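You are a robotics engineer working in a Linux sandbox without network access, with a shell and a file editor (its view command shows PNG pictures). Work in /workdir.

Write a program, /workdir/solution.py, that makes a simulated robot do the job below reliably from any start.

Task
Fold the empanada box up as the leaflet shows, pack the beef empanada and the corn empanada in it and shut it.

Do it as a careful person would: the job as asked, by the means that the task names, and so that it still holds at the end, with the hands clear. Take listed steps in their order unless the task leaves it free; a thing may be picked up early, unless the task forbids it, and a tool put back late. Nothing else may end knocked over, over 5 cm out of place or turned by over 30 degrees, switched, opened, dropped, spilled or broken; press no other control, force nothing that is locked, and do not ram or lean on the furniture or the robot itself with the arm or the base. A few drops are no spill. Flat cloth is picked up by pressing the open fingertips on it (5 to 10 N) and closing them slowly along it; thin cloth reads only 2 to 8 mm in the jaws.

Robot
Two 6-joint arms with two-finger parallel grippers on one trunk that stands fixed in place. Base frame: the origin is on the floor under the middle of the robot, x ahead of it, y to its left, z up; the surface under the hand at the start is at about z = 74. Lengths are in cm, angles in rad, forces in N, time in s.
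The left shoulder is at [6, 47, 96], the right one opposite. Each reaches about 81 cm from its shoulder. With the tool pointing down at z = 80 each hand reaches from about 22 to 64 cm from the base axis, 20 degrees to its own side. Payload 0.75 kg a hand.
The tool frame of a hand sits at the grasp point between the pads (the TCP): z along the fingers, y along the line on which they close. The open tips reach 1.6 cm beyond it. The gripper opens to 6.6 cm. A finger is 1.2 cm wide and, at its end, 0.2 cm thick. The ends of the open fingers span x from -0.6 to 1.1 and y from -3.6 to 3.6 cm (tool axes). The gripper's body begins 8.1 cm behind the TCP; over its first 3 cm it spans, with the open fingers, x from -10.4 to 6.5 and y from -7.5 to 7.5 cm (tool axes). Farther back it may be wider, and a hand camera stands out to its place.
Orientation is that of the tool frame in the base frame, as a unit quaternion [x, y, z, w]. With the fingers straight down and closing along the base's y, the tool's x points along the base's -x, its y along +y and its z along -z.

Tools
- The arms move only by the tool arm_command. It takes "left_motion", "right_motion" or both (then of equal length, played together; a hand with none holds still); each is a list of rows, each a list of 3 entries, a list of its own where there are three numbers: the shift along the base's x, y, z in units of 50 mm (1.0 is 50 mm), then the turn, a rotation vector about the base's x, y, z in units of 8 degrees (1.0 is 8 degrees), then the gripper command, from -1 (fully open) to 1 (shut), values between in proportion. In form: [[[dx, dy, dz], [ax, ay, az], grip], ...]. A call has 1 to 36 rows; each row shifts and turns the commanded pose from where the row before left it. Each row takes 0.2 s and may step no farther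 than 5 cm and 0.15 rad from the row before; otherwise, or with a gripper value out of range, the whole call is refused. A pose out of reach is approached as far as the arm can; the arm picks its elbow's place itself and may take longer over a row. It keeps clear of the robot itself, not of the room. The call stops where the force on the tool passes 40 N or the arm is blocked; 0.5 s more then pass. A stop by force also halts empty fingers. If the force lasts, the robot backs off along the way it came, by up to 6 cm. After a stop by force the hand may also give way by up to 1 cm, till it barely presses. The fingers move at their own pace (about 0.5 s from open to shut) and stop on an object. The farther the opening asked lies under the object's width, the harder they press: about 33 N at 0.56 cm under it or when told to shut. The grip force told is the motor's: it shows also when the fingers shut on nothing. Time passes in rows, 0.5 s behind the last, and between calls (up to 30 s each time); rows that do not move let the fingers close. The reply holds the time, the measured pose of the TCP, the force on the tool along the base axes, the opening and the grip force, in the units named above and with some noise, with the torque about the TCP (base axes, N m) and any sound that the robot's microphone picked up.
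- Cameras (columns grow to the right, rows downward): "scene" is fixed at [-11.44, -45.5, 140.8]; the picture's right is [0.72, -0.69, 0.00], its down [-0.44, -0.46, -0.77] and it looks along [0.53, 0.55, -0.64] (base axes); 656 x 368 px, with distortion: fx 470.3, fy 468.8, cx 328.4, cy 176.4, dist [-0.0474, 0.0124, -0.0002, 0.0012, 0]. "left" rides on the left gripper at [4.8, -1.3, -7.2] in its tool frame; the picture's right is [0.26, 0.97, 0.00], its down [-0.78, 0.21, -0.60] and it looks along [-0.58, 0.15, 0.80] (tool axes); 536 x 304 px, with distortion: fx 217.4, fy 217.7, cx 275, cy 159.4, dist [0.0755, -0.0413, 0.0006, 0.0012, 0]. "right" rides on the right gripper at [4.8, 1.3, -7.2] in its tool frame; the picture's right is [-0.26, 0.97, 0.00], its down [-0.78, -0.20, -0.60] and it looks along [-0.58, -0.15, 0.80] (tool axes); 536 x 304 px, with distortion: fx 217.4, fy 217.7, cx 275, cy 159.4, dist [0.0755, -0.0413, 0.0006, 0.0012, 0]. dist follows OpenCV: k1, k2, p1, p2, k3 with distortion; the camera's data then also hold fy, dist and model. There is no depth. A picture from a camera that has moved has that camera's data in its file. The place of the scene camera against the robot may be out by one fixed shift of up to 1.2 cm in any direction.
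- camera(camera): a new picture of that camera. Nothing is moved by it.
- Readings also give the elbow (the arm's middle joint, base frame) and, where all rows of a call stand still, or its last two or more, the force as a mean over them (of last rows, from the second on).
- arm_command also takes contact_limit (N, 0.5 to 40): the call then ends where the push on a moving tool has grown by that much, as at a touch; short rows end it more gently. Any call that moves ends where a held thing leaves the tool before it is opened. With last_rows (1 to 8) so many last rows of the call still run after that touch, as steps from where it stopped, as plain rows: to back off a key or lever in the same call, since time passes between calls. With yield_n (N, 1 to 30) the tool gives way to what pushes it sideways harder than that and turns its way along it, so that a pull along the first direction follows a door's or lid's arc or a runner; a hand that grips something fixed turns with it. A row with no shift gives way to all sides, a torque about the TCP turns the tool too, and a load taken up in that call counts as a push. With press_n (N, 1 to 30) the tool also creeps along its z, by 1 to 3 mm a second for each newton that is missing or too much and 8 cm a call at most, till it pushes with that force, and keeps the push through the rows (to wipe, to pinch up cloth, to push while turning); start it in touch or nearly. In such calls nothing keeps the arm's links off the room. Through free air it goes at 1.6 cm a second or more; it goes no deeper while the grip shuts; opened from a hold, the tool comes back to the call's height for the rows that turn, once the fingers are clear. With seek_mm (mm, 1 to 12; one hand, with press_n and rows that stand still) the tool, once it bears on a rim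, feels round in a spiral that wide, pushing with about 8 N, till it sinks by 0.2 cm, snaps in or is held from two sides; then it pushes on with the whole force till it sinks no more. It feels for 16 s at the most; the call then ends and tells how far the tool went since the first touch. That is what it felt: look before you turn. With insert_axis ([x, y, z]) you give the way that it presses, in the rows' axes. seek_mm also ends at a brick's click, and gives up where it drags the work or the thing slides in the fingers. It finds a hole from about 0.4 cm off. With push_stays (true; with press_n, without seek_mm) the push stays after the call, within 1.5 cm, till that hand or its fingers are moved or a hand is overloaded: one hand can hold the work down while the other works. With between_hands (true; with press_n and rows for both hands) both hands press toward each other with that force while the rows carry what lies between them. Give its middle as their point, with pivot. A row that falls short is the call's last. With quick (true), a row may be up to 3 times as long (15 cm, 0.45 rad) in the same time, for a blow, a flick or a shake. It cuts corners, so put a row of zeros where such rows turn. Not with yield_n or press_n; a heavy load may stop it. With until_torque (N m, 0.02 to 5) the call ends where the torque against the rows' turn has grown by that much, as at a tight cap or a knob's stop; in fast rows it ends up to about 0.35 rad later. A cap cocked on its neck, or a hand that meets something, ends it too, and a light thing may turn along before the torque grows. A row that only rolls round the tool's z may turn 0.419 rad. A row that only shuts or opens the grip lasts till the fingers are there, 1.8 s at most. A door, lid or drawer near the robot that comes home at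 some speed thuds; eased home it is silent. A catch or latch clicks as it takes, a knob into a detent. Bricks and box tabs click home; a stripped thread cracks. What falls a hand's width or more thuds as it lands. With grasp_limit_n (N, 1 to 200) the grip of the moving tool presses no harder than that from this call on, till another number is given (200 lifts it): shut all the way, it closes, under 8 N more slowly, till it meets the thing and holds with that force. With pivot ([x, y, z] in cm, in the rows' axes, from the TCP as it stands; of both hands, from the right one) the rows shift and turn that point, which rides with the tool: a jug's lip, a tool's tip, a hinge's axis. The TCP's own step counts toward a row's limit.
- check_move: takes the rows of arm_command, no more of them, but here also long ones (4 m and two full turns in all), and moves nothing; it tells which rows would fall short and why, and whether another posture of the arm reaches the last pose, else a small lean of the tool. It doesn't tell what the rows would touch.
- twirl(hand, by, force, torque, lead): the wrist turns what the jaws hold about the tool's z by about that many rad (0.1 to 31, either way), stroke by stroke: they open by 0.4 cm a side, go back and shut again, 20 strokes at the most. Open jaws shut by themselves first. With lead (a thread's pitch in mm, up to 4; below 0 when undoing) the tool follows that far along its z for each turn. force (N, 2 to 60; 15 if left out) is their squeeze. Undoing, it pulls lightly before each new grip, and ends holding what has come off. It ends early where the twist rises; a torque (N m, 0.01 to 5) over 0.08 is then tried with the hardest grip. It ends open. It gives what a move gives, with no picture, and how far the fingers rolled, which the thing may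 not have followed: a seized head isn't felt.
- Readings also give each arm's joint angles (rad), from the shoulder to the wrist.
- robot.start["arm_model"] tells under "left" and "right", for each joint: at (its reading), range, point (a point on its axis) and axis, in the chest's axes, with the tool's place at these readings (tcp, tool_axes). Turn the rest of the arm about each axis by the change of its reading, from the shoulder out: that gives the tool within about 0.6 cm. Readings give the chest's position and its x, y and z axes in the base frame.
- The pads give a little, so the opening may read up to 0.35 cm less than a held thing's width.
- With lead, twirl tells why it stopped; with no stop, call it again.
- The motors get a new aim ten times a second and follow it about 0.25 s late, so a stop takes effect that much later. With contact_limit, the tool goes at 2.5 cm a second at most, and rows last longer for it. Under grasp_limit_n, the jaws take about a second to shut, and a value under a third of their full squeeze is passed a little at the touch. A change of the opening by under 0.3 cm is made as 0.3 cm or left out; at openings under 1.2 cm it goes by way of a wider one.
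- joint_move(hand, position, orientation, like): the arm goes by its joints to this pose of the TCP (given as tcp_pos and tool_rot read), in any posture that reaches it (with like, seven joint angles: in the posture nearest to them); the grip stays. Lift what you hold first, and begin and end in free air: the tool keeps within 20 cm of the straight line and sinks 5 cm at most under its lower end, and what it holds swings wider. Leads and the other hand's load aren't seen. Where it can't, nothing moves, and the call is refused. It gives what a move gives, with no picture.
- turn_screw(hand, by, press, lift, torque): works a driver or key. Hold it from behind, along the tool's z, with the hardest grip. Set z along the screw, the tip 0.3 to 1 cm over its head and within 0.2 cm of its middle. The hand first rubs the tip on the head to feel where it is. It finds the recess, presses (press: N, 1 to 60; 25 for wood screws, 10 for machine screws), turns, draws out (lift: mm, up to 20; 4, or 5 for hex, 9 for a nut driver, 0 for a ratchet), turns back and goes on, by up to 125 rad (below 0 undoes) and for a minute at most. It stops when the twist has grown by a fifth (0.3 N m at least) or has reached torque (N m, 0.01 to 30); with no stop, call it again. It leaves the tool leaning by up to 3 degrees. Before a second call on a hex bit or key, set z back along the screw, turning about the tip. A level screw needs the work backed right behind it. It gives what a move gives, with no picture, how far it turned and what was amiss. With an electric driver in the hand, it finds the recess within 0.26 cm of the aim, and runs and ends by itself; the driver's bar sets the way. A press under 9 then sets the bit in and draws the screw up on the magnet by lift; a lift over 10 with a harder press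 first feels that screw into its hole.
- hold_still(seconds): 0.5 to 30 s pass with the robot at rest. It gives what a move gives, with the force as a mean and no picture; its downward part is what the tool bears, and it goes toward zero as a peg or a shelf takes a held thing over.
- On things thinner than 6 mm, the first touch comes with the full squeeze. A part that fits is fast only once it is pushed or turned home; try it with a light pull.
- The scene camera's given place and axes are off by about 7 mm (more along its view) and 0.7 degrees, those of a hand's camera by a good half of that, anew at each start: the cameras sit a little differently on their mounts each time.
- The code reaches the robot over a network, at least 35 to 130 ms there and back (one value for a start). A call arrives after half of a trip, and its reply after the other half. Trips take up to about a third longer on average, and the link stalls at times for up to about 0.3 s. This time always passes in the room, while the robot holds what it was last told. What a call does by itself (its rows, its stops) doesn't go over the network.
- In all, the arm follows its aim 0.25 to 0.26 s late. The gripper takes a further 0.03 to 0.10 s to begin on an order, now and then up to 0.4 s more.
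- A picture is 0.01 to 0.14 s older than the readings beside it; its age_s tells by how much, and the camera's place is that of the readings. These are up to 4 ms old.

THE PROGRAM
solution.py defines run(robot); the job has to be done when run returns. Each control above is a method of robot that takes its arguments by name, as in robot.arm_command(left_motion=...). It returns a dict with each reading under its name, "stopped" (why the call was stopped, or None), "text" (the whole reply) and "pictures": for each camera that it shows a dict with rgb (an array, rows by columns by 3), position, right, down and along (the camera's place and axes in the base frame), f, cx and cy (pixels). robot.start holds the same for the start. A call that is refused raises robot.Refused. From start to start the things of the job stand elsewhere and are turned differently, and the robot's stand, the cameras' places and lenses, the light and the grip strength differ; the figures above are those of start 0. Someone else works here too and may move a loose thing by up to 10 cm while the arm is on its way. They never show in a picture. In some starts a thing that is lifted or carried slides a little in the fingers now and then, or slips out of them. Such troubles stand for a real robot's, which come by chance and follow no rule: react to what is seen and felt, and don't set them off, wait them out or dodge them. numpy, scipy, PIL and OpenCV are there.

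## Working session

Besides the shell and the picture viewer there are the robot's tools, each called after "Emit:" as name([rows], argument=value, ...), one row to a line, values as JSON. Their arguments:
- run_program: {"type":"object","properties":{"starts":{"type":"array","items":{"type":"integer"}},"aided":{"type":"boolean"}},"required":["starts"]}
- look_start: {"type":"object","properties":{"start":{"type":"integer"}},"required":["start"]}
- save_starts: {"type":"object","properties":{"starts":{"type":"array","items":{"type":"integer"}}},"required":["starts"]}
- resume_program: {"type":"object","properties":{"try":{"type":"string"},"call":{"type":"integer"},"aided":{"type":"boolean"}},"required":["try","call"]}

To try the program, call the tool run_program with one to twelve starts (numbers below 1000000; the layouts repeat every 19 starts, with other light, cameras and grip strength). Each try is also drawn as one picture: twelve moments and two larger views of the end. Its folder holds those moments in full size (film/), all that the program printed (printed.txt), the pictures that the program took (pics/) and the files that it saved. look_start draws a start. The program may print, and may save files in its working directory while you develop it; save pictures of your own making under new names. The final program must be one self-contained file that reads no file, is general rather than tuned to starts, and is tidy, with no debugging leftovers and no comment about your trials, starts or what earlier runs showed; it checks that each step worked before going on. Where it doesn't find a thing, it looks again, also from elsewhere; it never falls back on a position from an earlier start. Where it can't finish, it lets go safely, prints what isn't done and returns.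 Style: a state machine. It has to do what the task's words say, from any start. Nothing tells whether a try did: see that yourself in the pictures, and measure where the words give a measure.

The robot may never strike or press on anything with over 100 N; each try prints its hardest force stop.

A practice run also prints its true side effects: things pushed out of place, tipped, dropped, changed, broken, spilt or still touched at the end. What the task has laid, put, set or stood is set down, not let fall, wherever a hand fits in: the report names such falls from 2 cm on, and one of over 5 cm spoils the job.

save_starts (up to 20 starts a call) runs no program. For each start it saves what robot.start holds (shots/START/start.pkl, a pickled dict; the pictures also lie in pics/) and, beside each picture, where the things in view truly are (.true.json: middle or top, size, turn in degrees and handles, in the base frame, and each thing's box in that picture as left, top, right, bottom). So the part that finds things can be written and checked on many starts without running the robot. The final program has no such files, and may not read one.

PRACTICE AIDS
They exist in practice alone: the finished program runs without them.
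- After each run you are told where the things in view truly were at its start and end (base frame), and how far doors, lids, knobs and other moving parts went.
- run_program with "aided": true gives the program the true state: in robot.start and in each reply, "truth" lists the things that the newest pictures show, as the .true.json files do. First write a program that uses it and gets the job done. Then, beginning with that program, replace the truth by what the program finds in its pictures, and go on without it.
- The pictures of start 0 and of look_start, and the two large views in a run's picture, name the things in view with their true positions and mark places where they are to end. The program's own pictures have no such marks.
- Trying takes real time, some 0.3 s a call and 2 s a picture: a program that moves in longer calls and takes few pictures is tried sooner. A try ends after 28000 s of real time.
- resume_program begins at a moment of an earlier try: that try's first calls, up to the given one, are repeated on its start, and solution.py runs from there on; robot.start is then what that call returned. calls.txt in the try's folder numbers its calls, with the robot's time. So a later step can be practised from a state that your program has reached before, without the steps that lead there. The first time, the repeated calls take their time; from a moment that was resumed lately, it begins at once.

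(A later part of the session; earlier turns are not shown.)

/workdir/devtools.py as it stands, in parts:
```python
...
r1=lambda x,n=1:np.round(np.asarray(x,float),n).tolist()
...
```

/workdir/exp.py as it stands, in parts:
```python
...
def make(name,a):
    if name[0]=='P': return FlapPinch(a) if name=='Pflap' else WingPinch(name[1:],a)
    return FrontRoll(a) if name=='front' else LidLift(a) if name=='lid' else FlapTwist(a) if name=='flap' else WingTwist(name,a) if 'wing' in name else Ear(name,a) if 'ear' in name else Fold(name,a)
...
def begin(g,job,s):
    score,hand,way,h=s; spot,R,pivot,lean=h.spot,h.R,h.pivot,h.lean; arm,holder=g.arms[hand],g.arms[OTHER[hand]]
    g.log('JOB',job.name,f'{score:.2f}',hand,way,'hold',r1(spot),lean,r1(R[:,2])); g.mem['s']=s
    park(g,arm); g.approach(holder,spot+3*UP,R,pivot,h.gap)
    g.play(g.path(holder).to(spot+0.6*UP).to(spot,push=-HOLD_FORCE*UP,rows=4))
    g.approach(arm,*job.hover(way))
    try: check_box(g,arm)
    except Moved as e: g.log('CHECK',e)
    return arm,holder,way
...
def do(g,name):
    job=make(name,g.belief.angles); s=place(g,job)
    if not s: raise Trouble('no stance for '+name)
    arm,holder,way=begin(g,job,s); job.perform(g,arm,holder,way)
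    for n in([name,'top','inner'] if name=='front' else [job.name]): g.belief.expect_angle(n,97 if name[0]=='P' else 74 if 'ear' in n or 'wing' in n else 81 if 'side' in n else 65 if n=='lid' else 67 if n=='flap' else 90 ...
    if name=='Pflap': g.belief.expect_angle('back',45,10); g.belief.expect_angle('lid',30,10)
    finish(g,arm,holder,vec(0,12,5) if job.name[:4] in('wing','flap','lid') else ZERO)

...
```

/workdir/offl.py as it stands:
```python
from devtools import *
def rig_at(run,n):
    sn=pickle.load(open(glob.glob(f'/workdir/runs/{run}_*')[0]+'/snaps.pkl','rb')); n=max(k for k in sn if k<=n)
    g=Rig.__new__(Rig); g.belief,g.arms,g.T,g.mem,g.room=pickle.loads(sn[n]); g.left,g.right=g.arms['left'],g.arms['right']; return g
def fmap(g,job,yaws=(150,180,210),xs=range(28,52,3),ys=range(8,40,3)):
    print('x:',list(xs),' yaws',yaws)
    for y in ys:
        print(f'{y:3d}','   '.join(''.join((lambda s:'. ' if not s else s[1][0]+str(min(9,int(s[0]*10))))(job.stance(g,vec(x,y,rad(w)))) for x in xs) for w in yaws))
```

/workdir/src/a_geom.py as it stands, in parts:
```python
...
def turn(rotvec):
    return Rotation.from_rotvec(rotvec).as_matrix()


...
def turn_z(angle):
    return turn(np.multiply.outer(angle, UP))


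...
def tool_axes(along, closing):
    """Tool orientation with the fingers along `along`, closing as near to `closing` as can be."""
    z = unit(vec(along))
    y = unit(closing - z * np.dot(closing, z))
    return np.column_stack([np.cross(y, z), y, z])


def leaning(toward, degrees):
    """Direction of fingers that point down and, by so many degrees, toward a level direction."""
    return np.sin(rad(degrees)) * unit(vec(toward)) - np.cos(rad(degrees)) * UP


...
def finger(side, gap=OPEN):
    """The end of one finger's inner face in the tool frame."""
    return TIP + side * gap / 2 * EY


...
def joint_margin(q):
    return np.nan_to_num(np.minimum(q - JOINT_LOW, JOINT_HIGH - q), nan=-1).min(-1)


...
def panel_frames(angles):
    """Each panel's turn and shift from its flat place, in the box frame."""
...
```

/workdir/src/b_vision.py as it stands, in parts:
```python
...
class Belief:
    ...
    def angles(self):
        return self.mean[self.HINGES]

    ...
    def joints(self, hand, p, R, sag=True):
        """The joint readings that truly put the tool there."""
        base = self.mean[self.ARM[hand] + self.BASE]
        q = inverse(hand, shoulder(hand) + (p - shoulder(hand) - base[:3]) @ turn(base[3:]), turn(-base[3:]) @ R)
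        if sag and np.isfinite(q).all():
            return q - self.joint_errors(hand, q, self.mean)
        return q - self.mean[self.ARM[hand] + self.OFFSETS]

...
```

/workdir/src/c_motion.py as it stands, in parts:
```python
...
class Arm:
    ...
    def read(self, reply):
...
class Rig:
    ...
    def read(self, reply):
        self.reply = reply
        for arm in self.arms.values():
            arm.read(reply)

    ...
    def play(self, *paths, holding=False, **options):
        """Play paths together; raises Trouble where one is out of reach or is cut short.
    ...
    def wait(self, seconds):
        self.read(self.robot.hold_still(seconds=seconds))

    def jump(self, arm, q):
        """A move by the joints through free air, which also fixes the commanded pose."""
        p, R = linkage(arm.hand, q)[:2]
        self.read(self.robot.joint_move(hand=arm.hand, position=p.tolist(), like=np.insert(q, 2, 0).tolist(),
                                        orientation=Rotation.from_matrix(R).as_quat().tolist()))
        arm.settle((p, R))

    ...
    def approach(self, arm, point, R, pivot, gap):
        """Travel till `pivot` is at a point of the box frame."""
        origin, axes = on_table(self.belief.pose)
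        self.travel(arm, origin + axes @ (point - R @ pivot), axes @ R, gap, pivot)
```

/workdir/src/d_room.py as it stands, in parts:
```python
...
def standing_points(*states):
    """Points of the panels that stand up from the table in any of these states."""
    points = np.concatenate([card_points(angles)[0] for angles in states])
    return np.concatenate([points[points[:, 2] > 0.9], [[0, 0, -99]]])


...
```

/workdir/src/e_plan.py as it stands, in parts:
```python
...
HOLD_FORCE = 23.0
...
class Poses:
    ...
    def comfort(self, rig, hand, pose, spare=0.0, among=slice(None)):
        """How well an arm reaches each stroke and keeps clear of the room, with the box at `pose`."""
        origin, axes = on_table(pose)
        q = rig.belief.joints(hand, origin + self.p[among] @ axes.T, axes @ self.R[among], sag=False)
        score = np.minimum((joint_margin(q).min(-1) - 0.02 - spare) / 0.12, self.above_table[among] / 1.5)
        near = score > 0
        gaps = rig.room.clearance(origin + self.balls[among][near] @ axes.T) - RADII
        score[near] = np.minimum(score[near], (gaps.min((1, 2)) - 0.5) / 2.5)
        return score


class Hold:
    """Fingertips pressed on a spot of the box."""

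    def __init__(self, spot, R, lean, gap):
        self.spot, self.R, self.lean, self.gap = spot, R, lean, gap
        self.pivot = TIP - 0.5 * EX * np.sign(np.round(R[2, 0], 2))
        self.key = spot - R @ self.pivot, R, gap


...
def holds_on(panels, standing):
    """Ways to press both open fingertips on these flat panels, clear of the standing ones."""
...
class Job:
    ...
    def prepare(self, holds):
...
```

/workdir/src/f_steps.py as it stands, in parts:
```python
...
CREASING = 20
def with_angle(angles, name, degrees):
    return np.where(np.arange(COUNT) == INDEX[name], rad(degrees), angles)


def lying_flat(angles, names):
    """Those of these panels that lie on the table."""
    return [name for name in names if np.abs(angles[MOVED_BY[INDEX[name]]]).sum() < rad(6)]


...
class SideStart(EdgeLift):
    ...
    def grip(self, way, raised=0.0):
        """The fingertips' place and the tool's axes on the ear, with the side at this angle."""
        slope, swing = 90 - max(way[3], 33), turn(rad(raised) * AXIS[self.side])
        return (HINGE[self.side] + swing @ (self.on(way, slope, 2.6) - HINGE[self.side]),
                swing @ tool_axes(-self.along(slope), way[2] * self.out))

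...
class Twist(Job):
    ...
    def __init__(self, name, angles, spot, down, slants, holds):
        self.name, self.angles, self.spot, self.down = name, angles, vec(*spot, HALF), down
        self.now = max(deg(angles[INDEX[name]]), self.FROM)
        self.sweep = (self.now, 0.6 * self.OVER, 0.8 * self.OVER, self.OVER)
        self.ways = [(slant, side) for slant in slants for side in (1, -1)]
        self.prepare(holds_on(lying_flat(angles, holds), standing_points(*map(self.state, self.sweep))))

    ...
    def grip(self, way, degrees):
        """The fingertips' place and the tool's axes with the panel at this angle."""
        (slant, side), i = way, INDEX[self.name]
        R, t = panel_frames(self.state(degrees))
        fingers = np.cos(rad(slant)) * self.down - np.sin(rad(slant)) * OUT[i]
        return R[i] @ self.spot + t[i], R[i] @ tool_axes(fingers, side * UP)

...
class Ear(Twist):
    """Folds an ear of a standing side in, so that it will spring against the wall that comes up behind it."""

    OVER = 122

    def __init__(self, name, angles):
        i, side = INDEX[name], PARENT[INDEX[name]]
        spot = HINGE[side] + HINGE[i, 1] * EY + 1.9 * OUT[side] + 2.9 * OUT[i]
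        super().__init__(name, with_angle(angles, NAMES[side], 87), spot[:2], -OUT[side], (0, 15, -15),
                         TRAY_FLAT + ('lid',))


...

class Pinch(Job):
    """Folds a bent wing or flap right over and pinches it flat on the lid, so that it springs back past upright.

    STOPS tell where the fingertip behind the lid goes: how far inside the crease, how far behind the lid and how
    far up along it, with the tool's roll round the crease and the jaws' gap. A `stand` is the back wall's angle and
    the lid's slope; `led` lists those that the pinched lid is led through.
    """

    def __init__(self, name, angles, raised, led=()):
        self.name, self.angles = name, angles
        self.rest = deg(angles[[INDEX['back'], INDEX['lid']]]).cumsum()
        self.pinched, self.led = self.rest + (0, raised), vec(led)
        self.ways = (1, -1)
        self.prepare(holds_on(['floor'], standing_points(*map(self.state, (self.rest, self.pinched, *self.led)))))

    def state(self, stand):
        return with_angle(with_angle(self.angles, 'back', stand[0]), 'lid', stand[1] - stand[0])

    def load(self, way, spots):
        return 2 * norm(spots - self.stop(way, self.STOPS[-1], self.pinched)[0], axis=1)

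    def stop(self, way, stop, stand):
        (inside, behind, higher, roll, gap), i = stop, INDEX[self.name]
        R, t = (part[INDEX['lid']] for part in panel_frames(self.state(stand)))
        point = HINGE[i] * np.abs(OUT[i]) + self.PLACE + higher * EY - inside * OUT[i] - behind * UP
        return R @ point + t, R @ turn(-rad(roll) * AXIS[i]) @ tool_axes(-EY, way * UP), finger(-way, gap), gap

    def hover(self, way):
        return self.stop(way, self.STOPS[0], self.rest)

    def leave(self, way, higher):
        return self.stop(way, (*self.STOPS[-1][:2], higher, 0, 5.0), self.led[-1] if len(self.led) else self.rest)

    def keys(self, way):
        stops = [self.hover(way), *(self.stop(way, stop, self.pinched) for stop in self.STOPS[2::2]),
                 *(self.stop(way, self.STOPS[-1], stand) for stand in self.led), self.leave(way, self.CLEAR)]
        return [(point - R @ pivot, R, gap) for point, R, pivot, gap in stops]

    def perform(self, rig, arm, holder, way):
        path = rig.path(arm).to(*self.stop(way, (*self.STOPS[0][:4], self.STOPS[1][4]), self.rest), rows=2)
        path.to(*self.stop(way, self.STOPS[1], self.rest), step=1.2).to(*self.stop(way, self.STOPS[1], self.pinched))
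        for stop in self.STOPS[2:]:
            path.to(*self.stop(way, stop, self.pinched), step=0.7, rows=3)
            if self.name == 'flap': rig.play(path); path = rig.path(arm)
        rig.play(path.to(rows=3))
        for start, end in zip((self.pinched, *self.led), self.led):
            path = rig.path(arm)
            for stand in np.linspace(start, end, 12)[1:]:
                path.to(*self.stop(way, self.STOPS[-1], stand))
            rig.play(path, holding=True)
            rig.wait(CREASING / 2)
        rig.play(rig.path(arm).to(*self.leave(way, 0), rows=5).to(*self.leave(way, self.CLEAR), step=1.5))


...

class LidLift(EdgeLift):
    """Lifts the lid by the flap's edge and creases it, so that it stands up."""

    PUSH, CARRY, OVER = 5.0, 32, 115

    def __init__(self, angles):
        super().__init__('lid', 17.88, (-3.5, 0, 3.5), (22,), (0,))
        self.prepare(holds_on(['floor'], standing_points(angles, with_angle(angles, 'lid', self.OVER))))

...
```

View /workdir/runs/048_start0/film.png

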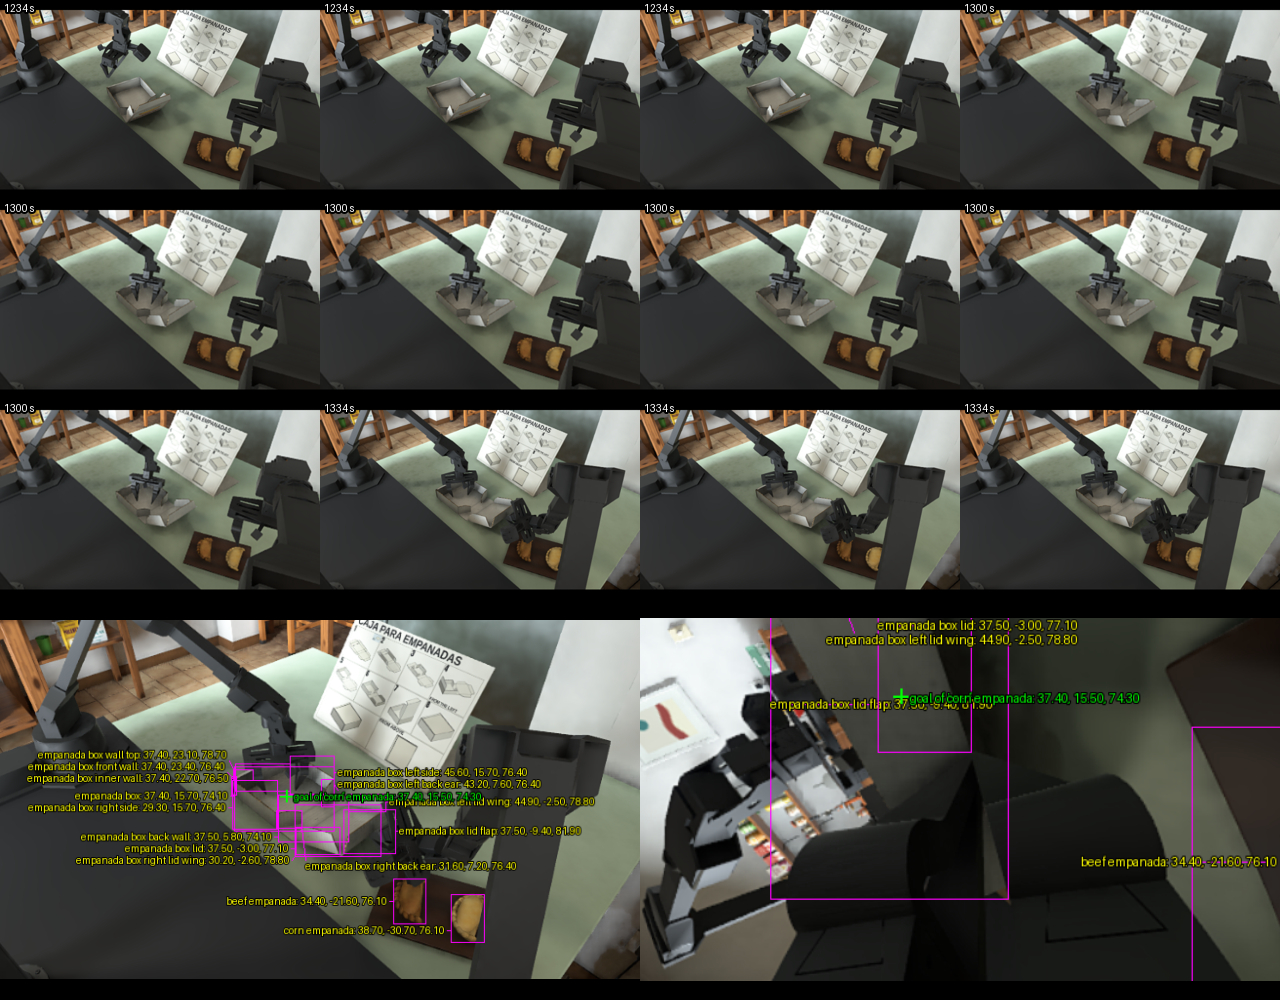

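```bash
cd /workdir
python3 - <<'E'
s=open('src/f_steps.py').read()
a=s.index("class Pinch(Job):"); b=s.index("class LidLift")
new='''class Pinch(Job):
    """Folds a bent wing or flap right over and pinches it flat on the lid, so that it springs back past upright.

    A stop tells where the fingertip behind the lid goes: how far inside the crease, how far behind the lid and how
    far up along it; then the tool's roll round the crease, the jaws' gap, the back wall's angle and the lid's slope.
    """

    def __init__(self, name, angles, ways):
        self.name, self.angles, self.ways = name, angles, ways
        self.rest = deg(angles[[INDEX['back'], INDEX['lid']]]).cumsum()
        stands = {stop[5:] for way in ways for stop in self.stops(way) + self.lead(way)}
        self.prepare(holds_on(['floor'], standing_points(*(with_stand(angles, *stand) for stand in stands))))

    def lead(self, way):
        return []

    def load(self, way, spots):
        return 2 * norm(spots - self.pose(way, self.stops(way)[-1])[0], axis=1)

    def pose(self, way, stop):
        (inside, behind, higher, roll, gap, *stand), i = stop, INDEX[self.name]
        R, t = (part[INDEX['lid']] for part in panel_frames(with_stand(self.angles, *stand)))
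        point = HINGE[i] * np.abs(OUT[i]) + self.PLACE + higher * EY - inside * OUT[i] - behind * UP
        return R @ point + t, R @ turn(-rad(roll) * AXIS[i]) @ tool_axes(-EY, way[0] * UP), finger(-way[0], gap), gap

    def hover(self, way):
        return self.pose(way, self.stops(way)[0])

    def keys(self, way):
        poses = [self.pose(way, stop) for stop in self.stops(way) + self.lead(way) + self.leave(way)]
        return [(point - R @ pivot, R, gap) for point, R, pivot, gap in poses]

    def follow(self, rig, arm, way, stops, rows):
        path = rig.path(arm)
        for start, end in zip(stops, stops[1:]):
            for stop in np.linspace(start, end, 1 + rows + int(np.abs(vec(end) - start)[5:].max() / 6))[1:]:
                path.to(*self.pose(way, stop), step=1.2)
        return path

    def perform(self, rig, arm, holder, way):
        stops, lead = self.stops(way), self.lead(way)
        for pair in zip(stops, stops[1:]):
            rig.play(self.follow(rig, arm, way, pair, 3))
        rig.wait(self.PINCHING)
        for pair in zip(stops[-1:] + lead, lead):
            rig.play(self.follow(rig, arm, way, pair, 3), holding=True)
            rig.wait(CREASING / 2)
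        rig.play(self.follow(rig, arm, way, (stops + lead)[-1:] + self.leave(way), 4))


class WingPinch(Pinch):
    PLACE, PINCHING = vec(0, 21.9, 0), 0.6

    def __init__(self, name, angles):
        super().__init__(name, angles, [(1,), (-1,)])

    def stops(self, way):
        rest, raised = tuple(self.rest), tuple(self.rest + (0, 6))
        closing = ((0.55, 46, 5.9), (0.45, 37, 4.9), (0.35, 27, 4.1), (0.2, 15, 3.2), (0.1, 4, 2.2), (0.1, 0, 0))
        return ([(1.8, 1.2, 9.5, 30, OPEN, *rest), (2.0, 1.0, 0, 30, OPEN, *rest), (2.0, 1.0, 0, 30, OPEN, *raised)]
                + [(3.0, behind, 0, roll, gap, *raised) for behind, roll, gap in closing])

    def leave(self, way):
        return [(3.0, 0.1, higher, 0, 5.0, *self.rest) for higher in (0, 10)]


class FlapPinch(Pinch):
    """The hand keeps its lean while the lid swings; it then draws the back wall up by the pinched lid."""

    PLACE, PINCHING = ZERO, 6

    def __init__(self, angles):
        super().__init__('flap', angles, [(side, lean) for side in (1, -1) for lean in (48, 40)])

    def stops(self, way):
        rest, flat = tuple(self.rest), self.rest[0]
        closing = ((54, OPEN), (54, 5.7), (44, 5.1), (33, 4.5), (22, 3.8), (12, 3.0), (4, 2.2), (0, 0))
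        return ([(inside, behind, 0, 0, OPEN, *rest) for inside, behind in ((-3.5, 1.3), (3.2, 1.0))]
                + [(3.2, 0.05, 0, roll, gap, flat, 90 - way[1] + roll) for roll, gap in closing])

    def lead(self, way):
        return [(3.2, 0.05, 0, 0, 0, *stand) for stand in ((78, 80), (48, 84))]

    def leave(self, way):
        return [(inside, 1.0, 0, 0, OPEN, *self.lead(way)[-1][5:]) for inside in (3.2, -1.5)]


class Shut(Job):
    """Pushes the lid over with the shut fingers, while the other hand's fingertips stand before the front wall."""

    # the back wall's angle, the lid's slope, and how far up the lid the fingertips are
    SWING = ((52, 118, 10.0), (65, 135, 10.5), (78, 155, 11.0), (84, 166, 11.3), (88, 178, 11.5))

    def __init__(self, angles):
        self.name, self.angles = 'lid', angles
        self.rest = deg(angles[[INDEX['back'], INDEX['lid']]]).cumsum()
        self.ways = [(lean, skew, side) for lean in (45, 35, 25) for skew in (0, 25, -25) for side in (1, -1)]
        self.prepare([Hold(vec(0, -8.3, 1.6), tool_axes(leaning(EY, lean), side * EX), lean, OPEN, 0.0)
                      for lean in (20, 30, 40, 50) for side in (1, -1)])

    def like(self, way):
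        return -abs(way[1]) / 100

    def load(self, way, spots):
        return np.zeros(len(spots))

    def pose(self, way, back, slope, up, behind=0.0):
        R, t = (part[INDEX['lid']] for part in panel_frames(with_stand(self.angles, back, slope)))
        toward = turn_z(rad(way[1])) @ -EY
        tool = tool_axes(leaning(toward, way[0]), way[2] * np.cross(toward, UP))
        return R @ vec(0, HINGE[INDEX['lid'], 1] + up, -behind) + t, tool, TIP + 0.5 * EX * way[2] * 0, 0

    def hover(self, way):
        return self.pose(way, *self.rest, 9.5, 4.0)

    def keys(self, way):
        poses = [self.hover(way)] + [self.pose(way, *stop) for stop in self.SWING]
        return [(point - R @ pivot, R, gap) for point, R, pivot, gap in poses]

    def perform(self, rig, arm, holder, way):
        stops = [(*self.rest, 9.5), *self.SWING]
        for start, end in zip(stops, stops[1:]):
            path = rig.path(arm)
            for stop in np.linspace(start, end, 2 + int(abs(end[1] - start[1]) / 4)):
                path.to(*self.pose(way, *stop, 0.4), step=1.0)
            rig.play(path)
        rig.play(rig.path(arm).to(self.pose(way, *self.SWING[-1], 0.3)[0], push=-10 * UP, rows=5))
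        rig.wait(CREASING)
        for _ in range(4):
            rig.play(rig.path(arm).by(1.5 * UP, push=ZERO, rows=4))
        rig.wait(5)


'''
s=s[:a]+new+s[b:]
s=s.replace('''def lying_flat(''','''def with_stand(angles, back, slope):
    """The angles with the back wall at one angle and the lid at a slope against the table."""
    return with_angle(with_angle(angles, 'back', back), 'lid', slope - back)


def lying_flat(''')
open('src/f_steps.py','w').write(s)
s=open('src/e_plan.py').read()
s=s.replace("""    def __init__(self, spot, R, lean, gap):
        self.spot, self.R, self.lean, self.gap = spot, R, lean, gap""","""    def __init__(self, spot, R, lean, gap, force=HOLD_FORCE):
        self.spot, self.R, self.lean, self.gap, self.force = spot, R, lean, gap, force""")
open('src/e_plan.py','w').write(s)
s=open('exp.py').read()
s=s.replace("    if name[0]=='P': return","    if name=='shut': return Shut(a)\n    if name[0]=='P': return")
s=s.replace("g.approach(holder,spot+3*UP,R,pivot,h.gap)","g.approach(holder,spot+3*UP-(0 if h.force else 2)*EY,R,pivot,h.gap)").replace("push=-HOLD_FORCE*UP,rows=4))\n    g.approach(arm","push=-h.force*UP,rows=4))\n    g.approach(arm")
open('exp.py','w').write(s)
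E
cat > /tmp/m1.py <<'E'
import sys; sys.path.insert(0,'/workdir')
from offl import *
g=rig_at('048',427)
w=g.belief.angles; print(r1(deg(w))); f=with_stand(with_angle(w,'flap',100),46,84)
for job in (FlapPinch(w),Shut(f)):
    print(type(job).__name__,job.name,len(job.holds),'together',job.together.max().round(2)); fmap(g,job,(0,165,180,210),range(28,50,4),range(4,30,4))
E
python3 /tmp/m1.py
```

```text
[0.0, 88.1, 80.9, 97.5, -0.0, 33.5, 67.3, 89.0, 89.6, 62.7, 102.0, 90.6, 89.6, 71.6, 104.6]
FlapPinch flap 11 together 1.14
x: [28, 32, 36, 40, 44, 48]  yaws (0, 165, 180, 210)
  4 l9l9l9l9l2.    . r5r4r3r3r4   r4r3r3r3r4.    r3r9r9r2. . 
  8 l9l9l6l2. .    . r3r4r4r3.    r4r4r4r4. .    r4r9. . . . 
 12 l6l2l2. . .    . r1r6r6. .    r7r5r4. . .    r4. . . . . 
 16 l2. . . . .    . . . . . .    r9r9. . . .    . . . . . . 
 20 . . . . . .    . . . . . .    . . . . . .    . . . . . . 
 24 . . . . . .    . . . . . .    . . . . . .    . . . . . . 
 28 . . . . . .    . . . . . .    . . . . . .    . . . . . . 
Shut lid 8 together 1.65
x: [28, 32, 36, 40, 44, 48]  yaws (0, 165, 180, 210)
  4 l6l9l9l9l9l9   r9r9r9r9r9r9   r6r9r9r9r9r9   . . r1r6r9r8
  8 l6l9l9l9l9l9   r9r9r9r9r9r0   r6r9r9r9r9r7   . . r5r8r8. 
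 12 l6l9l9l9l9l4   r9r9r9r8. .    r6r9r9r5r3.    . . r9r5. . 
 16 l6l9l9l9l5.    r5r5r2. . .    r6r6. . . .    . . . . . . 
 20 l6l9l9l4. .    . . . . . .    . . . . . .    . . . . . . 
 24 l6l7l1. . .    . . . . . .    . . . . . .    . . . . . . 
 28 l2. . . . .    . . . . . .    . . . . . .    . . . . . . 
```

```bash
cd /workdir; cat > solution.py <<'E'
import sys; sys.path.insert(0,'/workdir')
from exp import *
def run(robot):
    g=start(robot,('048',427))
    for a in g.arms.values(): g.jump(a,a.aim_q)
    for n in('Pflap','shut'): do(g,n)
E
```

```text
(no output)
```

Emit:
resume_program(try="048_start0", call=427, aided=true)

```text
start 0: the program crashed; ended at 1432 s after 48 calls; force stops 0; side effects: ebox front is still touched; picture: runs/049_start0/film.png
truly, at the start (base frame, cm): empanada box middle [41.8, 21.8, 74.1], turned 164.0 degrees; beef empanada middle [34.4, -21.6, 76.1], turned 32.0 degrees; empanada box inside top [41.7, 21.7, 74.3], turned 164.0 degrees; corn empanada middle [38.7, -30.7, 76.1], turned 17.0 degrees; serving board middle [36.5, -26.1, 74.4], turned 25.0 degrees; empanada box lid flap middle [34.0, -5.3, 74.1], turned to 0.0 degrees (shut 90.0, open 0.0); empanada box left lid wing middle [45.4, 0.4, 74.1], turned to 0.0 degrees (shut 90.0, open 0.0); empanada box lid middle [36.5, 3.3, 74.1], turned to 0.0 degrees (shut 90.0, open 0.0); empanada box right back ear middle [29.1, 15.2, 74.1], turned to 0.0 degrees (shut 90.0, open 0.0); empanada box back wall middle [39.1, 12.3, 74.1], turned to -0.0 degrees (shut 90.0, open 0.0); empanada box right lid wing middle [27.3, 5.6, 74.1], turned to 0.0 degrees (shut 90.0, open 0.0); empanada box right side middle [31.8, 24.7, 74.1], turned to 0.0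 degrees (shut 90.0, open 0.0); empanada box left back ear middle [49.1, 9.5, 74.1], turned to 0.0 degrees (shut 90.0, open 0.0); empanada box left side middle [51.8, 19.0, 74.1], turned to 0.0 degrees (shut 90.0, open 0.0); empanada box front wall middle [44.5, 31.4, 74.1], turned to -0.0 degrees (shut 90.0, open 0.0); empanada box right front ear middle [34.6, 34.5, 74.1], turned to -0.0 degrees (shut 90.0, open 0.0)
truly, at the end (base frame, cm): empanada box middle [30.8, 12.1, 74.2], turned 178.0 degrees; beef empanada middle [34.4, -21.6, 76.1], turned 32.0 degrees; empanada box inside top [30.8, 11.9, 74.3], turned 178.0 degrees; corn empanada middle [38.7, -30.7, 76.1], turned 17.0 degrees; empanada box front wall middle [31.0, 19.8, 76.4], turned to 89.4 degrees (shut 90.0, open 0.0); empanada box inner wall middle [31.0, 19.1, 76.5], turned to 97.3 degrees (shut 90.0, open 0.0); empanada box wall top middle [31.0, 19.5, 78.7], turned to 81.7 degrees (shut 90.0, open 0.0); empanada box right front ear middle [25.7, 19.6, 76.5], turned to 89.6 degrees (shut 90.0, open 0.0); empanada box right side middle [22.6, 12.4, 76.4], turned to 88.7 degrees (shut 90.0, open 0.0); empanada box left side middle [38.9, 11.8, 76.4], turned to 89.1 degrees (shut 90.0, open 0.0); empanada box right back ear middle [24.7, 4.2, 76.4], turned to 72.6 degrees (shut 90.0, open 0.0); empanada box left back ear middle [36.2, 3.8, 76.4], turned to 72.1 degrees (shut 90.0, open 0.0); empanada box back wall middle [30.4, 2.2, 74.2], turned to -0.0 degrees (shut 90.0, open 0.0); empanada box lid middle [30.2, -5.7, 78.6], turned to 37.9 degrees (shut 90.0, open 0.0); empanada box right lid wing middle [22.8, -4.7, 80.0], turned to 101.8 degrees (shut 90.0, open 0.0); empanada box left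 lid wing middle [37.5, -5.2, 80.0], turned to 101.8 degrees (shut 90.0, open 0.0)
truly, parts that move: empanada box lid flap turns from 90 (shut) to 0 (open) degrees: 0 at the start, 0 to 172 on the way, 103.9 at the end; empanada box left lid wing turns from 90 (shut) to 0 (open) degrees: 0 at the start, 0 to 101.8 on the way, 101.8 at the end; empanada box lid turns from 90 (shut) to 0 (open) degrees: 0 at the start, 0 to 92.5 on the way, 37.9 at the end; empanada box right back ear turns from 90 (shut) to 0 (open) degrees: 0 at the start, 0 to 74 on the way, 72.6 at the end; empanada box back wall turns from 90 (shut) to 0 (open) degrees: -0 at the start, -0.2 to 10.2 on the way, -0 at the end; empanada box right lid wing turns from 90 (shut) to 0 (open) degrees: 0 at the start, 0 to 102 on the way, 101.8 at the end; empanada box right side turns from 90 (shut) to 0 (open) degrees: 0 at the start, 0 to 89.7 on the way, 88.7 at the end; empanada box left back ear turns from 90 (shut) to 0 (open) degrees: 0 at the start, 0 to 74.3 on the way, 72.1 at the end
Traceback (most recent call last):
  File "solution.py", line 6, in run
    for n in('Pflap','shut'): do(g,n)
                              ~~^^^^^
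  File "/workdir/exp.py", line 39, in do
    arm,holder,way=begin(g,job,s); job.perform(g,arm,holder,way)
                   ~~~~~^^^^^^^^^
  File "/workdir/exp.py", line 24, in begin
    g.approach(arm,*job.hover(way))
    ~~~~~~~~~~^^^^^^^^^^^^^^^^^^^^^
  File "/workdir/src/c_motion.py", line 249, in approach
    self.travel(arm, origin + axes @ (point - R @ pivot), axes @ R, gap, pivot)
    ~~~~~~~~~~~^^^^^^^^^^^^^^^^^^^^^^^^^^^^^^^^^^^^^^^^^^^^^^^^^^^^^^^^^^^^^^^^
  File "/workdir/src/c_motion.py", line 236, in travel
    raise Trouble(f'no free way for the {arm.hand} hand')
sol.Trouble: no free way for the right hand
```

```bash
cd /workdir; ./ll 60
```

```text
/workdir/runs/049_start0
427 JUMP left [0.001, 0.002, -0.002, -0.004, 0.007, -0.003]
428 JUMP right [-0.008, -0.0, 0.001, 0.003, 0.002, -0.005]
MOVE left [-8.2, 3.5, 1.8] False [36.8, 14.5, 177.7] -> [30.8, 16.5, 177.7] 5
432 look l ok 160/149 d[-0.1, -0.17],-0.1 err[0.3, 0.1],1 | 36.4,14.2,177 F=89 T=82 I=98 L=34 Fl=67 S+=90 S-=90 Eb+=62 Eb-=72 W+=102 W-=102 | 
433 move_box |l e[0.05,-0.04,0.07] 0.2 F[-1,1,5] o0.18/33 | 36.4,14.2,177 
434 move_box |l e[0.17,0.02,0.16] 0.3 F[5,-4,-2] o0.18/34 | 30.7,16.4,178 I=97
435 move_box |l e[-0.13,-0.12,0.11] 0.2 F[-1,-1,-2] | 30.7,16.4,178 
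438 look l ok 119/129 d[0.03, -0.11],0.3 err[0.1, -0.1],0 | 30.7,16.4,178  | 
JOB flap 1.00 right (1, 48) hold [-0.0, -0.8, 0.3] -18 [0.2, 0.3, -1.0]
441 begin |l e[0.15,-0.33,-0.11] 0.4 F[2,-3,28] | 30.7,16.4,178 
443 look r ok 67/94 d[-0.02, -0.05],0.1 err[0.1, -0.1],0 | 30.7,16.4,178 Ef+=90 | 
444 perform |r e[0.08,-0,0.22] 0.2 F[1,4,3] | 30.7,16.4,178 
445 perform |r e[-0.13,0.08,-0.09] 0.5 F[4,6,1] | 30.7,16.4,178 B=5.8 L=88
446 perform |r e[-0.05,-0.07,-0.01] 0.2 F[-2,-4,1] o5.72/0 | 30.7,16.3,178 B=2.5 L=92 Fl=73
447 perform |r e[-0.05,-0.21,0.37] 0.5 F[-3,-5,-1] o5.15/0 | 30.7,16.3,178 B=2.1 L=85 Fl=81
448 perform |r e[-0.02,-0.12,0.5] 0.5 F[-3,-4,0] o4.47/1 | 30.7,16.3,178 L=76 Fl=95 Eb+=64
449 perform |r e[-0.02,-0.28,0.58] 0.5 F[-2,-4,1] o3.82/0 | 30.7,16.3,178 L=66 Fl=112
450 perform |r e[-0.04,-0.2,0.5] 0.7 F[-2,-2,0] o2.99/2 | 30.7,16.3,178 L=55 Fl=129
451 perform |r e[-0.02,-0.15,0.31] 0.2 F[-1,-1,3] o2.24/1 | 30.7,16.3,178 L=46 Fl=145
452 perform |r e[-0.02,-0.05,0.24] 0.5 F[-1,-1,3] o0.68/6 | 30.7,16.3,178 L=40 Fl=172
453 wait 30.7,16.3,178 
454 perform |r e[-0.04,1.09,-2.07] 3.0 F[6,14,-13] o0.47/33 | 30.7,16.3,178 z0.1 t1 B=10 L=79 S+=88 S-=89
455 wait 30.8,16.3,178 t1 L=77 Eb+=70 Eb-=73
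456 perform |r e[-0.15,0.35,-1.06] 1.4 F[4,10,-9] o0.44/33 | 30.8,16.3,178 L=74 Eb+=71
457 wait 30.8,16.3,178 L=73 S+=89 Eb+=74 Eb-=74
458 perform |r e[-0.04,0.15,0.04] 0.3 F[4,10,-2] | 30.8,16.3,178 B=0 Fl=104 Eb+=73 Eb-=72
460 finish |l e[-0.16,-0.19,-0.18] 0.1 F[0,-1,-3] | 30.8,16.3,178 L=39
463 look l ok 172/181 d[0.24, 0.23],0.4 err[0.2, 0.2],1 | 30.8,16.3,178  | 
MOVE left [-8.2, 3.5, 1.8] False [31.0, 16.5, 178.5] -> [31.0, 12.5, 178.5] 3
466 look l ok 143/127 d[0.04, -0.17],0.1 err[0.3, 0.1],1 | 30.8,16.3,178 Ef-=90 | 
467 move_box |l e[-0.12,-0.09,0.04] 0.3 F[-0,1,4] o0.18/33 | 30.9,16.3,178 
468 move_box |l e[0,0.17,0.08] 0.5 F[-3,6,2] o0.18/32 | 30.8,12.6,178 L=38
469 move_box |l e[-0.09,0.14,0.43] 0.6 F[-3,4,-2] | 30.8,12.6,178 
472 look l ok 112/120 d[-0.1, 0.03],-0.3 err[0.1, -0.0],0 | 30.8,12.6,178  | 
JOB lid 1.00 right (35, 0, -1) hold [0.0, -8.3, 1.6] 30 [0.0, 0.5, -0.9]
475 begin |l e[-0.05,-0.01,0.04] 0.1 F[2,-2,3] | 30.8,12.1,178 
    self.travel(arm, origin + axes @ (point - R @ pivot), axes @ R, gap, pivot)
    ~~~~~~~~~~~^^^^^^^^^^^^^^^^^^^^^^^^^^^^^^^^^^^^^^^^^^^^^^^^^^^^^^^^^^^^^^^^
  File "/workdir/src/c_motion.py", line 236, in travel
    raise Trouble(f'no free way for the {arm.hand} hand')
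sol.Trouble: no free way for the right hand
```

```bash
cd /workdir
python3 - <<'E'
s=open('src/f_steps.py').read()
s=s.replace('''    """Folds an ear of a standing side in, so that it will spring against the wall that comes up behind it."""

    OVER = 122

    def __init__(self, name, angles):
''','''    """Folds an ear of a standing side in: a front one to spring against its wall, a back one to stand square."""

    def __init__(self, name, angles):
        self.OVER = 122 if 'front' in name else 150
''')
s=s.replace("self.sweep = (self.now, 0.6 * self.OVER, 0.8 * self.OVER, self.OVER)","self.sweep = (self.now, (self.now + self.OVER) / 2, 0.6 * self.OVER, self.OVER)")
s=s.replace("Hold(vec(0, -8.3, 1.6)","Hold(vec(0, -8.9, 1.6)")
s=s.replace("for stand in ((78, 80), (48, 84))]","for stand in ((40, 75), (80, 92), (50, 88))]")
open('src/f_steps.py','w').write(s)
E
cat > /tmp/m1.py <<'E'
import sys; sys.path.insert(0,'/workdir')
from offl import *
g=rig_at('049',463)
w=g.belief.angles; print(r1(deg(w))); f=with_stand(with_angle(w,'flap',100),46,84)
for job in (Ear('back ear+',w),Ear('back ear-',w),FlapPinch(w)):
    print(type(job).__name__,job.name,len(job.holds),'together',job.together.max().round(2)); fmap(g,job,(0,165,180,210),range(28,50,4),range(4,30,4))
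E
python3 /tmp/m1.py
```

```text
[0.0, 88.7, 81.1, 97.3, -0.1, 38.5, 104.6, 89.1, 89.7, 72.9, 102.8, 88.4, 89.6, 72.0, 103.4]
Ear back ear+ 118 together 0.67
x: [28, 32, 36, 40, 44, 48]  yaws (0, 165, 180, 210)
  4 l6l6l6. . .    . . r3r3r6r6   . . r3r3r3r2   . r3r3r3r3r3
  8 l6l6l6l6. .    . . r3r3r6.    . . r3r3r3r3   . r3r4r3r3r3
 12 l6l6l3. . .    . . r3. . .    . . r3r3r3.    . r3r6r3r3r0
 16 l3. . . . .    . . . . . .    . . . . . .    . r3r6r3. . 
 20 . . . . . .    . . . . . .    . . . . . .    . r3. . . . 
 24 . . . . . .    . . . . . .    . . . . . .    . . . . . . 
 28 . . . . . .    . . . . . .    . . . . . .    . . . . . . 
Ear back ear- 117 together 1.31
x: [28, 32, 36, 40, 44, 48]  yaws (0, 165, 180, 210)
  4 . . l3l2l2.    r6r6r5. . .    r3r1. . . .    l0l2. . . . 
  8 . . l2l0. .    r6r3. . . .    . . . . . .    l0l3l3. . . 
 12 . . . . . .    . l0. . . .    . l0. . . .    l0l8l3l3. . 
 16 . . . . . .    . . . . . .    . . . . . .    l0l0. . . . 
 20 . . . . . .    . . . . . .    . . . . . .    . . . . . . 
 24 . . . . . .    . . . . . .    . . . . . .    . . . . . . 
 28 . . . . . .    . . . . . .    . . . . . .    . . . . . . 
FlapPinch flap 5 together 0.87
x: [28, 32, 36, 40, 44, 48]  yaws (0, 165, 180, 210)
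  4 l8l8l8l8. .    . r7r8r7r7.    r8r7r7r7r8.    r4r8r8. . . 
  8 l8l8l6. . .    . r4r8r8. .    r8r8r8. . .    r4r8. . . . 
 12 l6. . . . .    . r1. . . .    r8r8. . . .    . . . . . . 
 16 . . . . . .    . . . . . .    . . . . . .    . . . . . . 
 20 . . . . . .    . . . . . .    . . . . . .    . . . . . . 
 24 . . . . . .    . . . . . .    . . . . . .    . . . . . . 
 28 . . . . . .    . . . . . .    . . . . . .    . . . . . . 
```

```bash
cd /workdir; cat > solution.py <<'E'
import sys; sys.path.insert(0,'/workdir')
from exp import *
def run(robot):
    g=start(robot,('049',463))
    for a in g.arms.values(): g.jump(a,a.aim_q)
    for n in('back ear+','back ear-','Pflap','shut'): do(g,n)
E
sed -i "s/97 if name\[0\]=='P' else 74/97 if name[0]=='P' else 90 if 'back ear' in n else 74/" exp.py
```

```text
(no output)
```

Emit:
resume_program(try="049_start0", call=463, aided=true)

```text
start 0: the program crashed; ended at 1441 s after 17 calls; force stops 0; side effects: ebox is still touched; ebox right back ear is still touched; ebox roll is still touched; picture: runs/050_start0/film.png
truly, at the start (base frame, cm): empanada box middle [41.8, 21.8, 74.1], turned 164.0 degrees; beef empanada middle [34.4, -21.6, 76.1], turned 32.0 degrees; empanada box inside top [41.7, 21.7, 74.3], turned 164.0 degrees; corn empanada middle [38.7, -30.7, 76.1], turned 17.0 degrees; serving board middle [36.5, -26.1, 74.4], turned 25.0 degrees; empanada box lid flap middle [34.0, -5.3, 74.1], turned to 0.0 degrees (shut 90.0, open 0.0); empanada box left lid wing middle [45.4, 0.4, 74.1], turned to 0.0 degrees (shut 90.0, open 0.0); empanada box lid middle [36.5, 3.3, 74.1], turned to 0.0 degrees (shut 90.0, open 0.0); empanada box right back ear middle [29.1, 15.2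, 74.1], turned to 0.0 degrees (shut 90.0, open 0.0); empanada box back wall middle [39.1, 12.3, 74.1], turned to -0.0 degrees (shut 90.0, open 0.0); empanada box right lid wing middle [27.3, 5.6, 74.1], turned to 0.0 degrees (shut 90.0, open 0.0); empanada box right side middle [31.8, 24.7, 74.1], turned to 0.0 degrees (shut 90.0, open 0.0); empanada box left back ear middle [49.1, 9.5, 74.1], turned to 0.0 degrees (shut 90.0, open 0.0); empanada box left side middle [51.8, 19.0, 74.1], turned to 0.0 degrees (shut 90.0, open 0.0); empanada box front wall middle [44.5, 31.4, 74.1], turned to -0.0 degrees (shut 90.0, open 0.0); empanada box right front ear middle [34.6, 34.5, 74.1], turned to -0.0 degrees (shut 90.0, open 0.0)
truly, at the end (base frame, cm): empanada box middle [36.6, 16.7, 74.1], turned -162.0 degrees; beef empanada middle [34.4, -21.6, 76.1], turned 32.0 degrees; empanada box inside top [36.7, 16.5, 74.3], turned -162.0 degrees; corn empanada middle [38.7, -30.7, 76.1], turned 17.0 degrees; empanada box right back ear middle [33.6, 7.2, 76.4], turned to 73.4 degrees (shut 90.0, open 0.0); empanada box inner wall middle [34.5, 23.3, 76.5], turned to 97.3 degrees (shut 90.0, open 0.0); empanada box front wall middle [34.2, 24.0, 76.4], turned to 89.4 degrees (shut 90.0, open 0.0); empanada box wall top middle [34.3, 23.7, 78.7], turned to 81.7 degrees (shut 90.0, open 0.0); empanada box back wall middle [39.7, 7.2, 74.1], turned to 0.0 degrees (shut 90.0, open 0.0); empanada box right front ear middle [29.3, 22.0, 76.5], turned to 89.6 degrees (shut 90.0, open 0.0); empanada box left front ear middle [39.4, 25.3, 76.4], turned to 89.6 degrees (shut 90.0, open 0.0); empanada box right side middle [28.8, 14.1, 76.4], turned to 88.8 degrees (shut 90.0, open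 0.0); empanada box left side middle [44.4, 19.2, 76.4], turned to 89.2 degrees (shut 90.0, open 0.0); empanada box right lid wing middle [34.9, -1.8, 80.1], turned to 101.8 degrees (shut 90.0, open 0.0); empanada box left back ear middle [44.6, 10.7, 76.4], turned to 72.2 degrees (shut 90.0, open 0.0); empanada box lid middle [42.1, -0.3, 78.6], turned to 38.2 degrees (shut 90.0, open 0.0)
truly, parts that move: empanada box lid flap turns from 90 (shut) to 0 (open) degrees: 0 at the start, 0 to 172 on the way, 103.9 at the end; empanada box left lid wing turns from 90 (shut) to 0 (open) degrees: 0 at the start, 0 to 101.8 on the way, 101.8 at the end; empanada box lid turns from 90 (shut) to 0 (open) degrees: 0 at the start, 0 to 92.5 on the way, 38.2 at the end; empanada box right back ear turns from 90 (shut) to 0 (open) degrees: 0 at the start, 0 to 74 on the way, 73.4 at the end; empanada box back wall turns from 90 (shut) to 0 (open) degrees: -0 at the start, -0.3 to 14.7 on the way, 0 at the end; empanada box right lid wing turns from 90 (shut) to 0 (open) degrees: 0 at the start, 0 to 102 on the way, 101.8 at the end; empanada box right side turns from 90 (shut) to 0 (open) degrees: 0 at the start, 0 to 89.7 on the way, 88.8 at the end; empanada box left back ear turns from 90 (shut) to 0 (open) degrees: 0 at the start, 0 to 74.3 on the way, 72.2 at the end
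Traceback (most recent call last):
  File "solution.py", line 6, in run
    for n in('back ear+','back ear-','Pflap','shut'): do(g,n)
                                                      ~~^^^^^
  File "/workdir/exp.py", line 39, in do
    arm,holder,way=begin(g,job,s); job.perform(g,arm,holder,way)
                                   ~~~~~~~~~~~^^^^^^^^^^^^^^^^^^
  File "/workdir/src/f_steps.py", line 238, in perform
    rig.play(turning(self.now, self.OVER), holding=True)
    ~~~~~~~~^^^^^^^^^^^^^^^^^^^^^^^^^^^^^^^^^^^^^^^^^^^^
  File "/workdir/devtools.py", line 58, in play
    if err: raise err
            ^^^^^^^^^
  File "/workdir/devtools.py", line 49, in play
    try: super().play(*paths,**kw)
         ~~~~~~~~~~~~^^^^^^^^^^^^^
  File "/workdir/src/c_motion.py", line 165, in play
    raise Trouble(f'out of the {arm.hand} arm\'s reach')
sol.Trouble: out of the right arm's reach
```

```bash
cd /workdir; ./ll 300 | grep -v 'finish\|begin\|move_box\|look . ok'
```

```text
/workdir/runs/050_start0
463 JUMP left [-0.001, -0.004, 0.004, 0.001, 0.001, -0.001]
464 JUMP right [0.004, -0.004, 0.008, -0.004, -0.006, 0.004]
MOVE left [-8.2, 3.5, 1.8] False [31.0, 16.5, 178.5] -> [37.0, 16.5, 198.5] 5
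JOB back ear+ 0.59 right (-15, -1) hold [-0.0, -0.8, 0.3] -18 [0.2, 0.3, -1.0]
480 perform |r e[0.08,-0.04,0.15] 0.4 F[9,10,3] o0.18/33 | 36.6,16.7,-162 
480 perform |r e[0.08,-0.04,0.15] 0.4 F[9,10,3] o0.18/33 | 36.6,16.7,-162  TROUBLE out of the right arm's reach
    try: super().play(*paths,**kw)
         ~~~~~~~~~~~~^^^^^^^^^^^^^
  File "/workdir/src/c_motion.py", line 165, in play
    raise Trouble(f'out of the {arm.hand} arm\'s reach')
sol.Trouble: out of the right arm's reach
```

```bash
cd /workdir; cat > /tmp/m2.py <<'E'
import sys; sys.path.insert(0,'/workdir')
from offl import *
g=rig_at('050',480)
job=Ear('back ear+',g.belief.angles); way=(-15,-1); arm=g.right
path=g.path(arm)
for d in np.linspace(job.now,job.OVER,10): path.put(*job.grip(way,d))
q=g.belief.joints('right',*(vec([k[i] for k in path.keys]) for i in (0,1)),sag=False)
for a,k in zip(q,path.keys): print(r1(a,2),r1(joint_margin(a),2),r1(k[0]),r1(k[1][:,2],2))
E
python3 /tmp/m2.py
```

```text
[1.2, 1.08, 0.77, -0.33, 1.2, -1.88] 0.11 [33.4, 7.3, 77.8] [0.31, 0.02, -0.95]
[1.19, 1.06, 0.81, -0.32, 1.15, -2.02] 0.13 [33.3, 7.6, 77.8] [0.3, 0.06, -0.95]
[1.19, 1.04, 0.85, -0.3, 1.09, -2.17] 0.15 [33.3, 7.9, 77.8] [0.29, 0.1, -0.95]
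[1.18, 1.03, 0.88, -0.27, 1.05, -2.33] 0.16 [33.1, 8.2, 77.8] [0.28, 0.13, -0.95]
[1.17, 1.01, 0.91, -0.24, 1.01, -2.5] 0.18 [33.0, 8.5, 77.8] [0.26, 0.17, -0.95]
[1.17, 1.0, 0.93, -0.2, 0.98, -2.67] 0.19 [32.8, 8.7, 77.8] [0.23, 0.2, -0.95]
[1.16, 1.0, 0.94, -0.15, 0.95, -2.85] 0.13 [32.5, 8.9, 77.8] [0.2, 0.22, -0.95]
[1.15, 0.99, 0.95, -0.1, 0.94, -3.03] -0.05 [32.3, 9.1, 77.8] [0.17, 0.24, -0.95]
[1.14, 0.99, 0.95, -0.05, 0.94, 3.07] -0.09 [32.0, 9.2, 77.7] [0.14, 0.26, -0.96]
[1.14, 1.0, 0.94, 0.0, 0.95, 2.89] 0.09 [31.7, 9.3, 77.7] [0.1, 0.27, -0.96]
```

```bash
cd /workdir; python3 - <<'E'
s=open('src/e_plan.py').read()
s=s.replace("""        near = score > 0
""","""        score[(np.abs(np.diff(q, axis=1)) > np.pi).any((1, 2))] = -1
        near = score > 0
""")
open('src/e_plan.py','w').write(s)
E
python3 /tmp/m1.py | head -9
```

```text
[0.0, 88.7, 81.1, 97.3, -0.1, 38.5, 104.6, 89.1, 89.7, 72.9, 102.8, 88.4, 89.6, 72.0, 103.4]
Ear back ear+ 118 together 0.67
x: [28, 32, 36, 40, 44, 48]  yaws (0, 165, 180, 210)
  4 l6l6l6. . .    . . r3r3r6r6   . . r3r3r3r2   . r3r3r3r3r3
  8 l6l6l6l6. .    . . r3r3r6.    . . r3r3r3r3   . r3r3r3r3r3
 12 l6l6l3. . .    . . r3. . .    . . r3r3r3.    . r3r3r3r3r0
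 16 l3. . . . .    . . . . . .    . . . . . .    . r3r3r3. . 
 20 . . . . . .    . . . . . .    . . . . . .    . r3. . . . 
 24 . . . . . .    . . . . . .    . . . . . .    . . . . . . 
```

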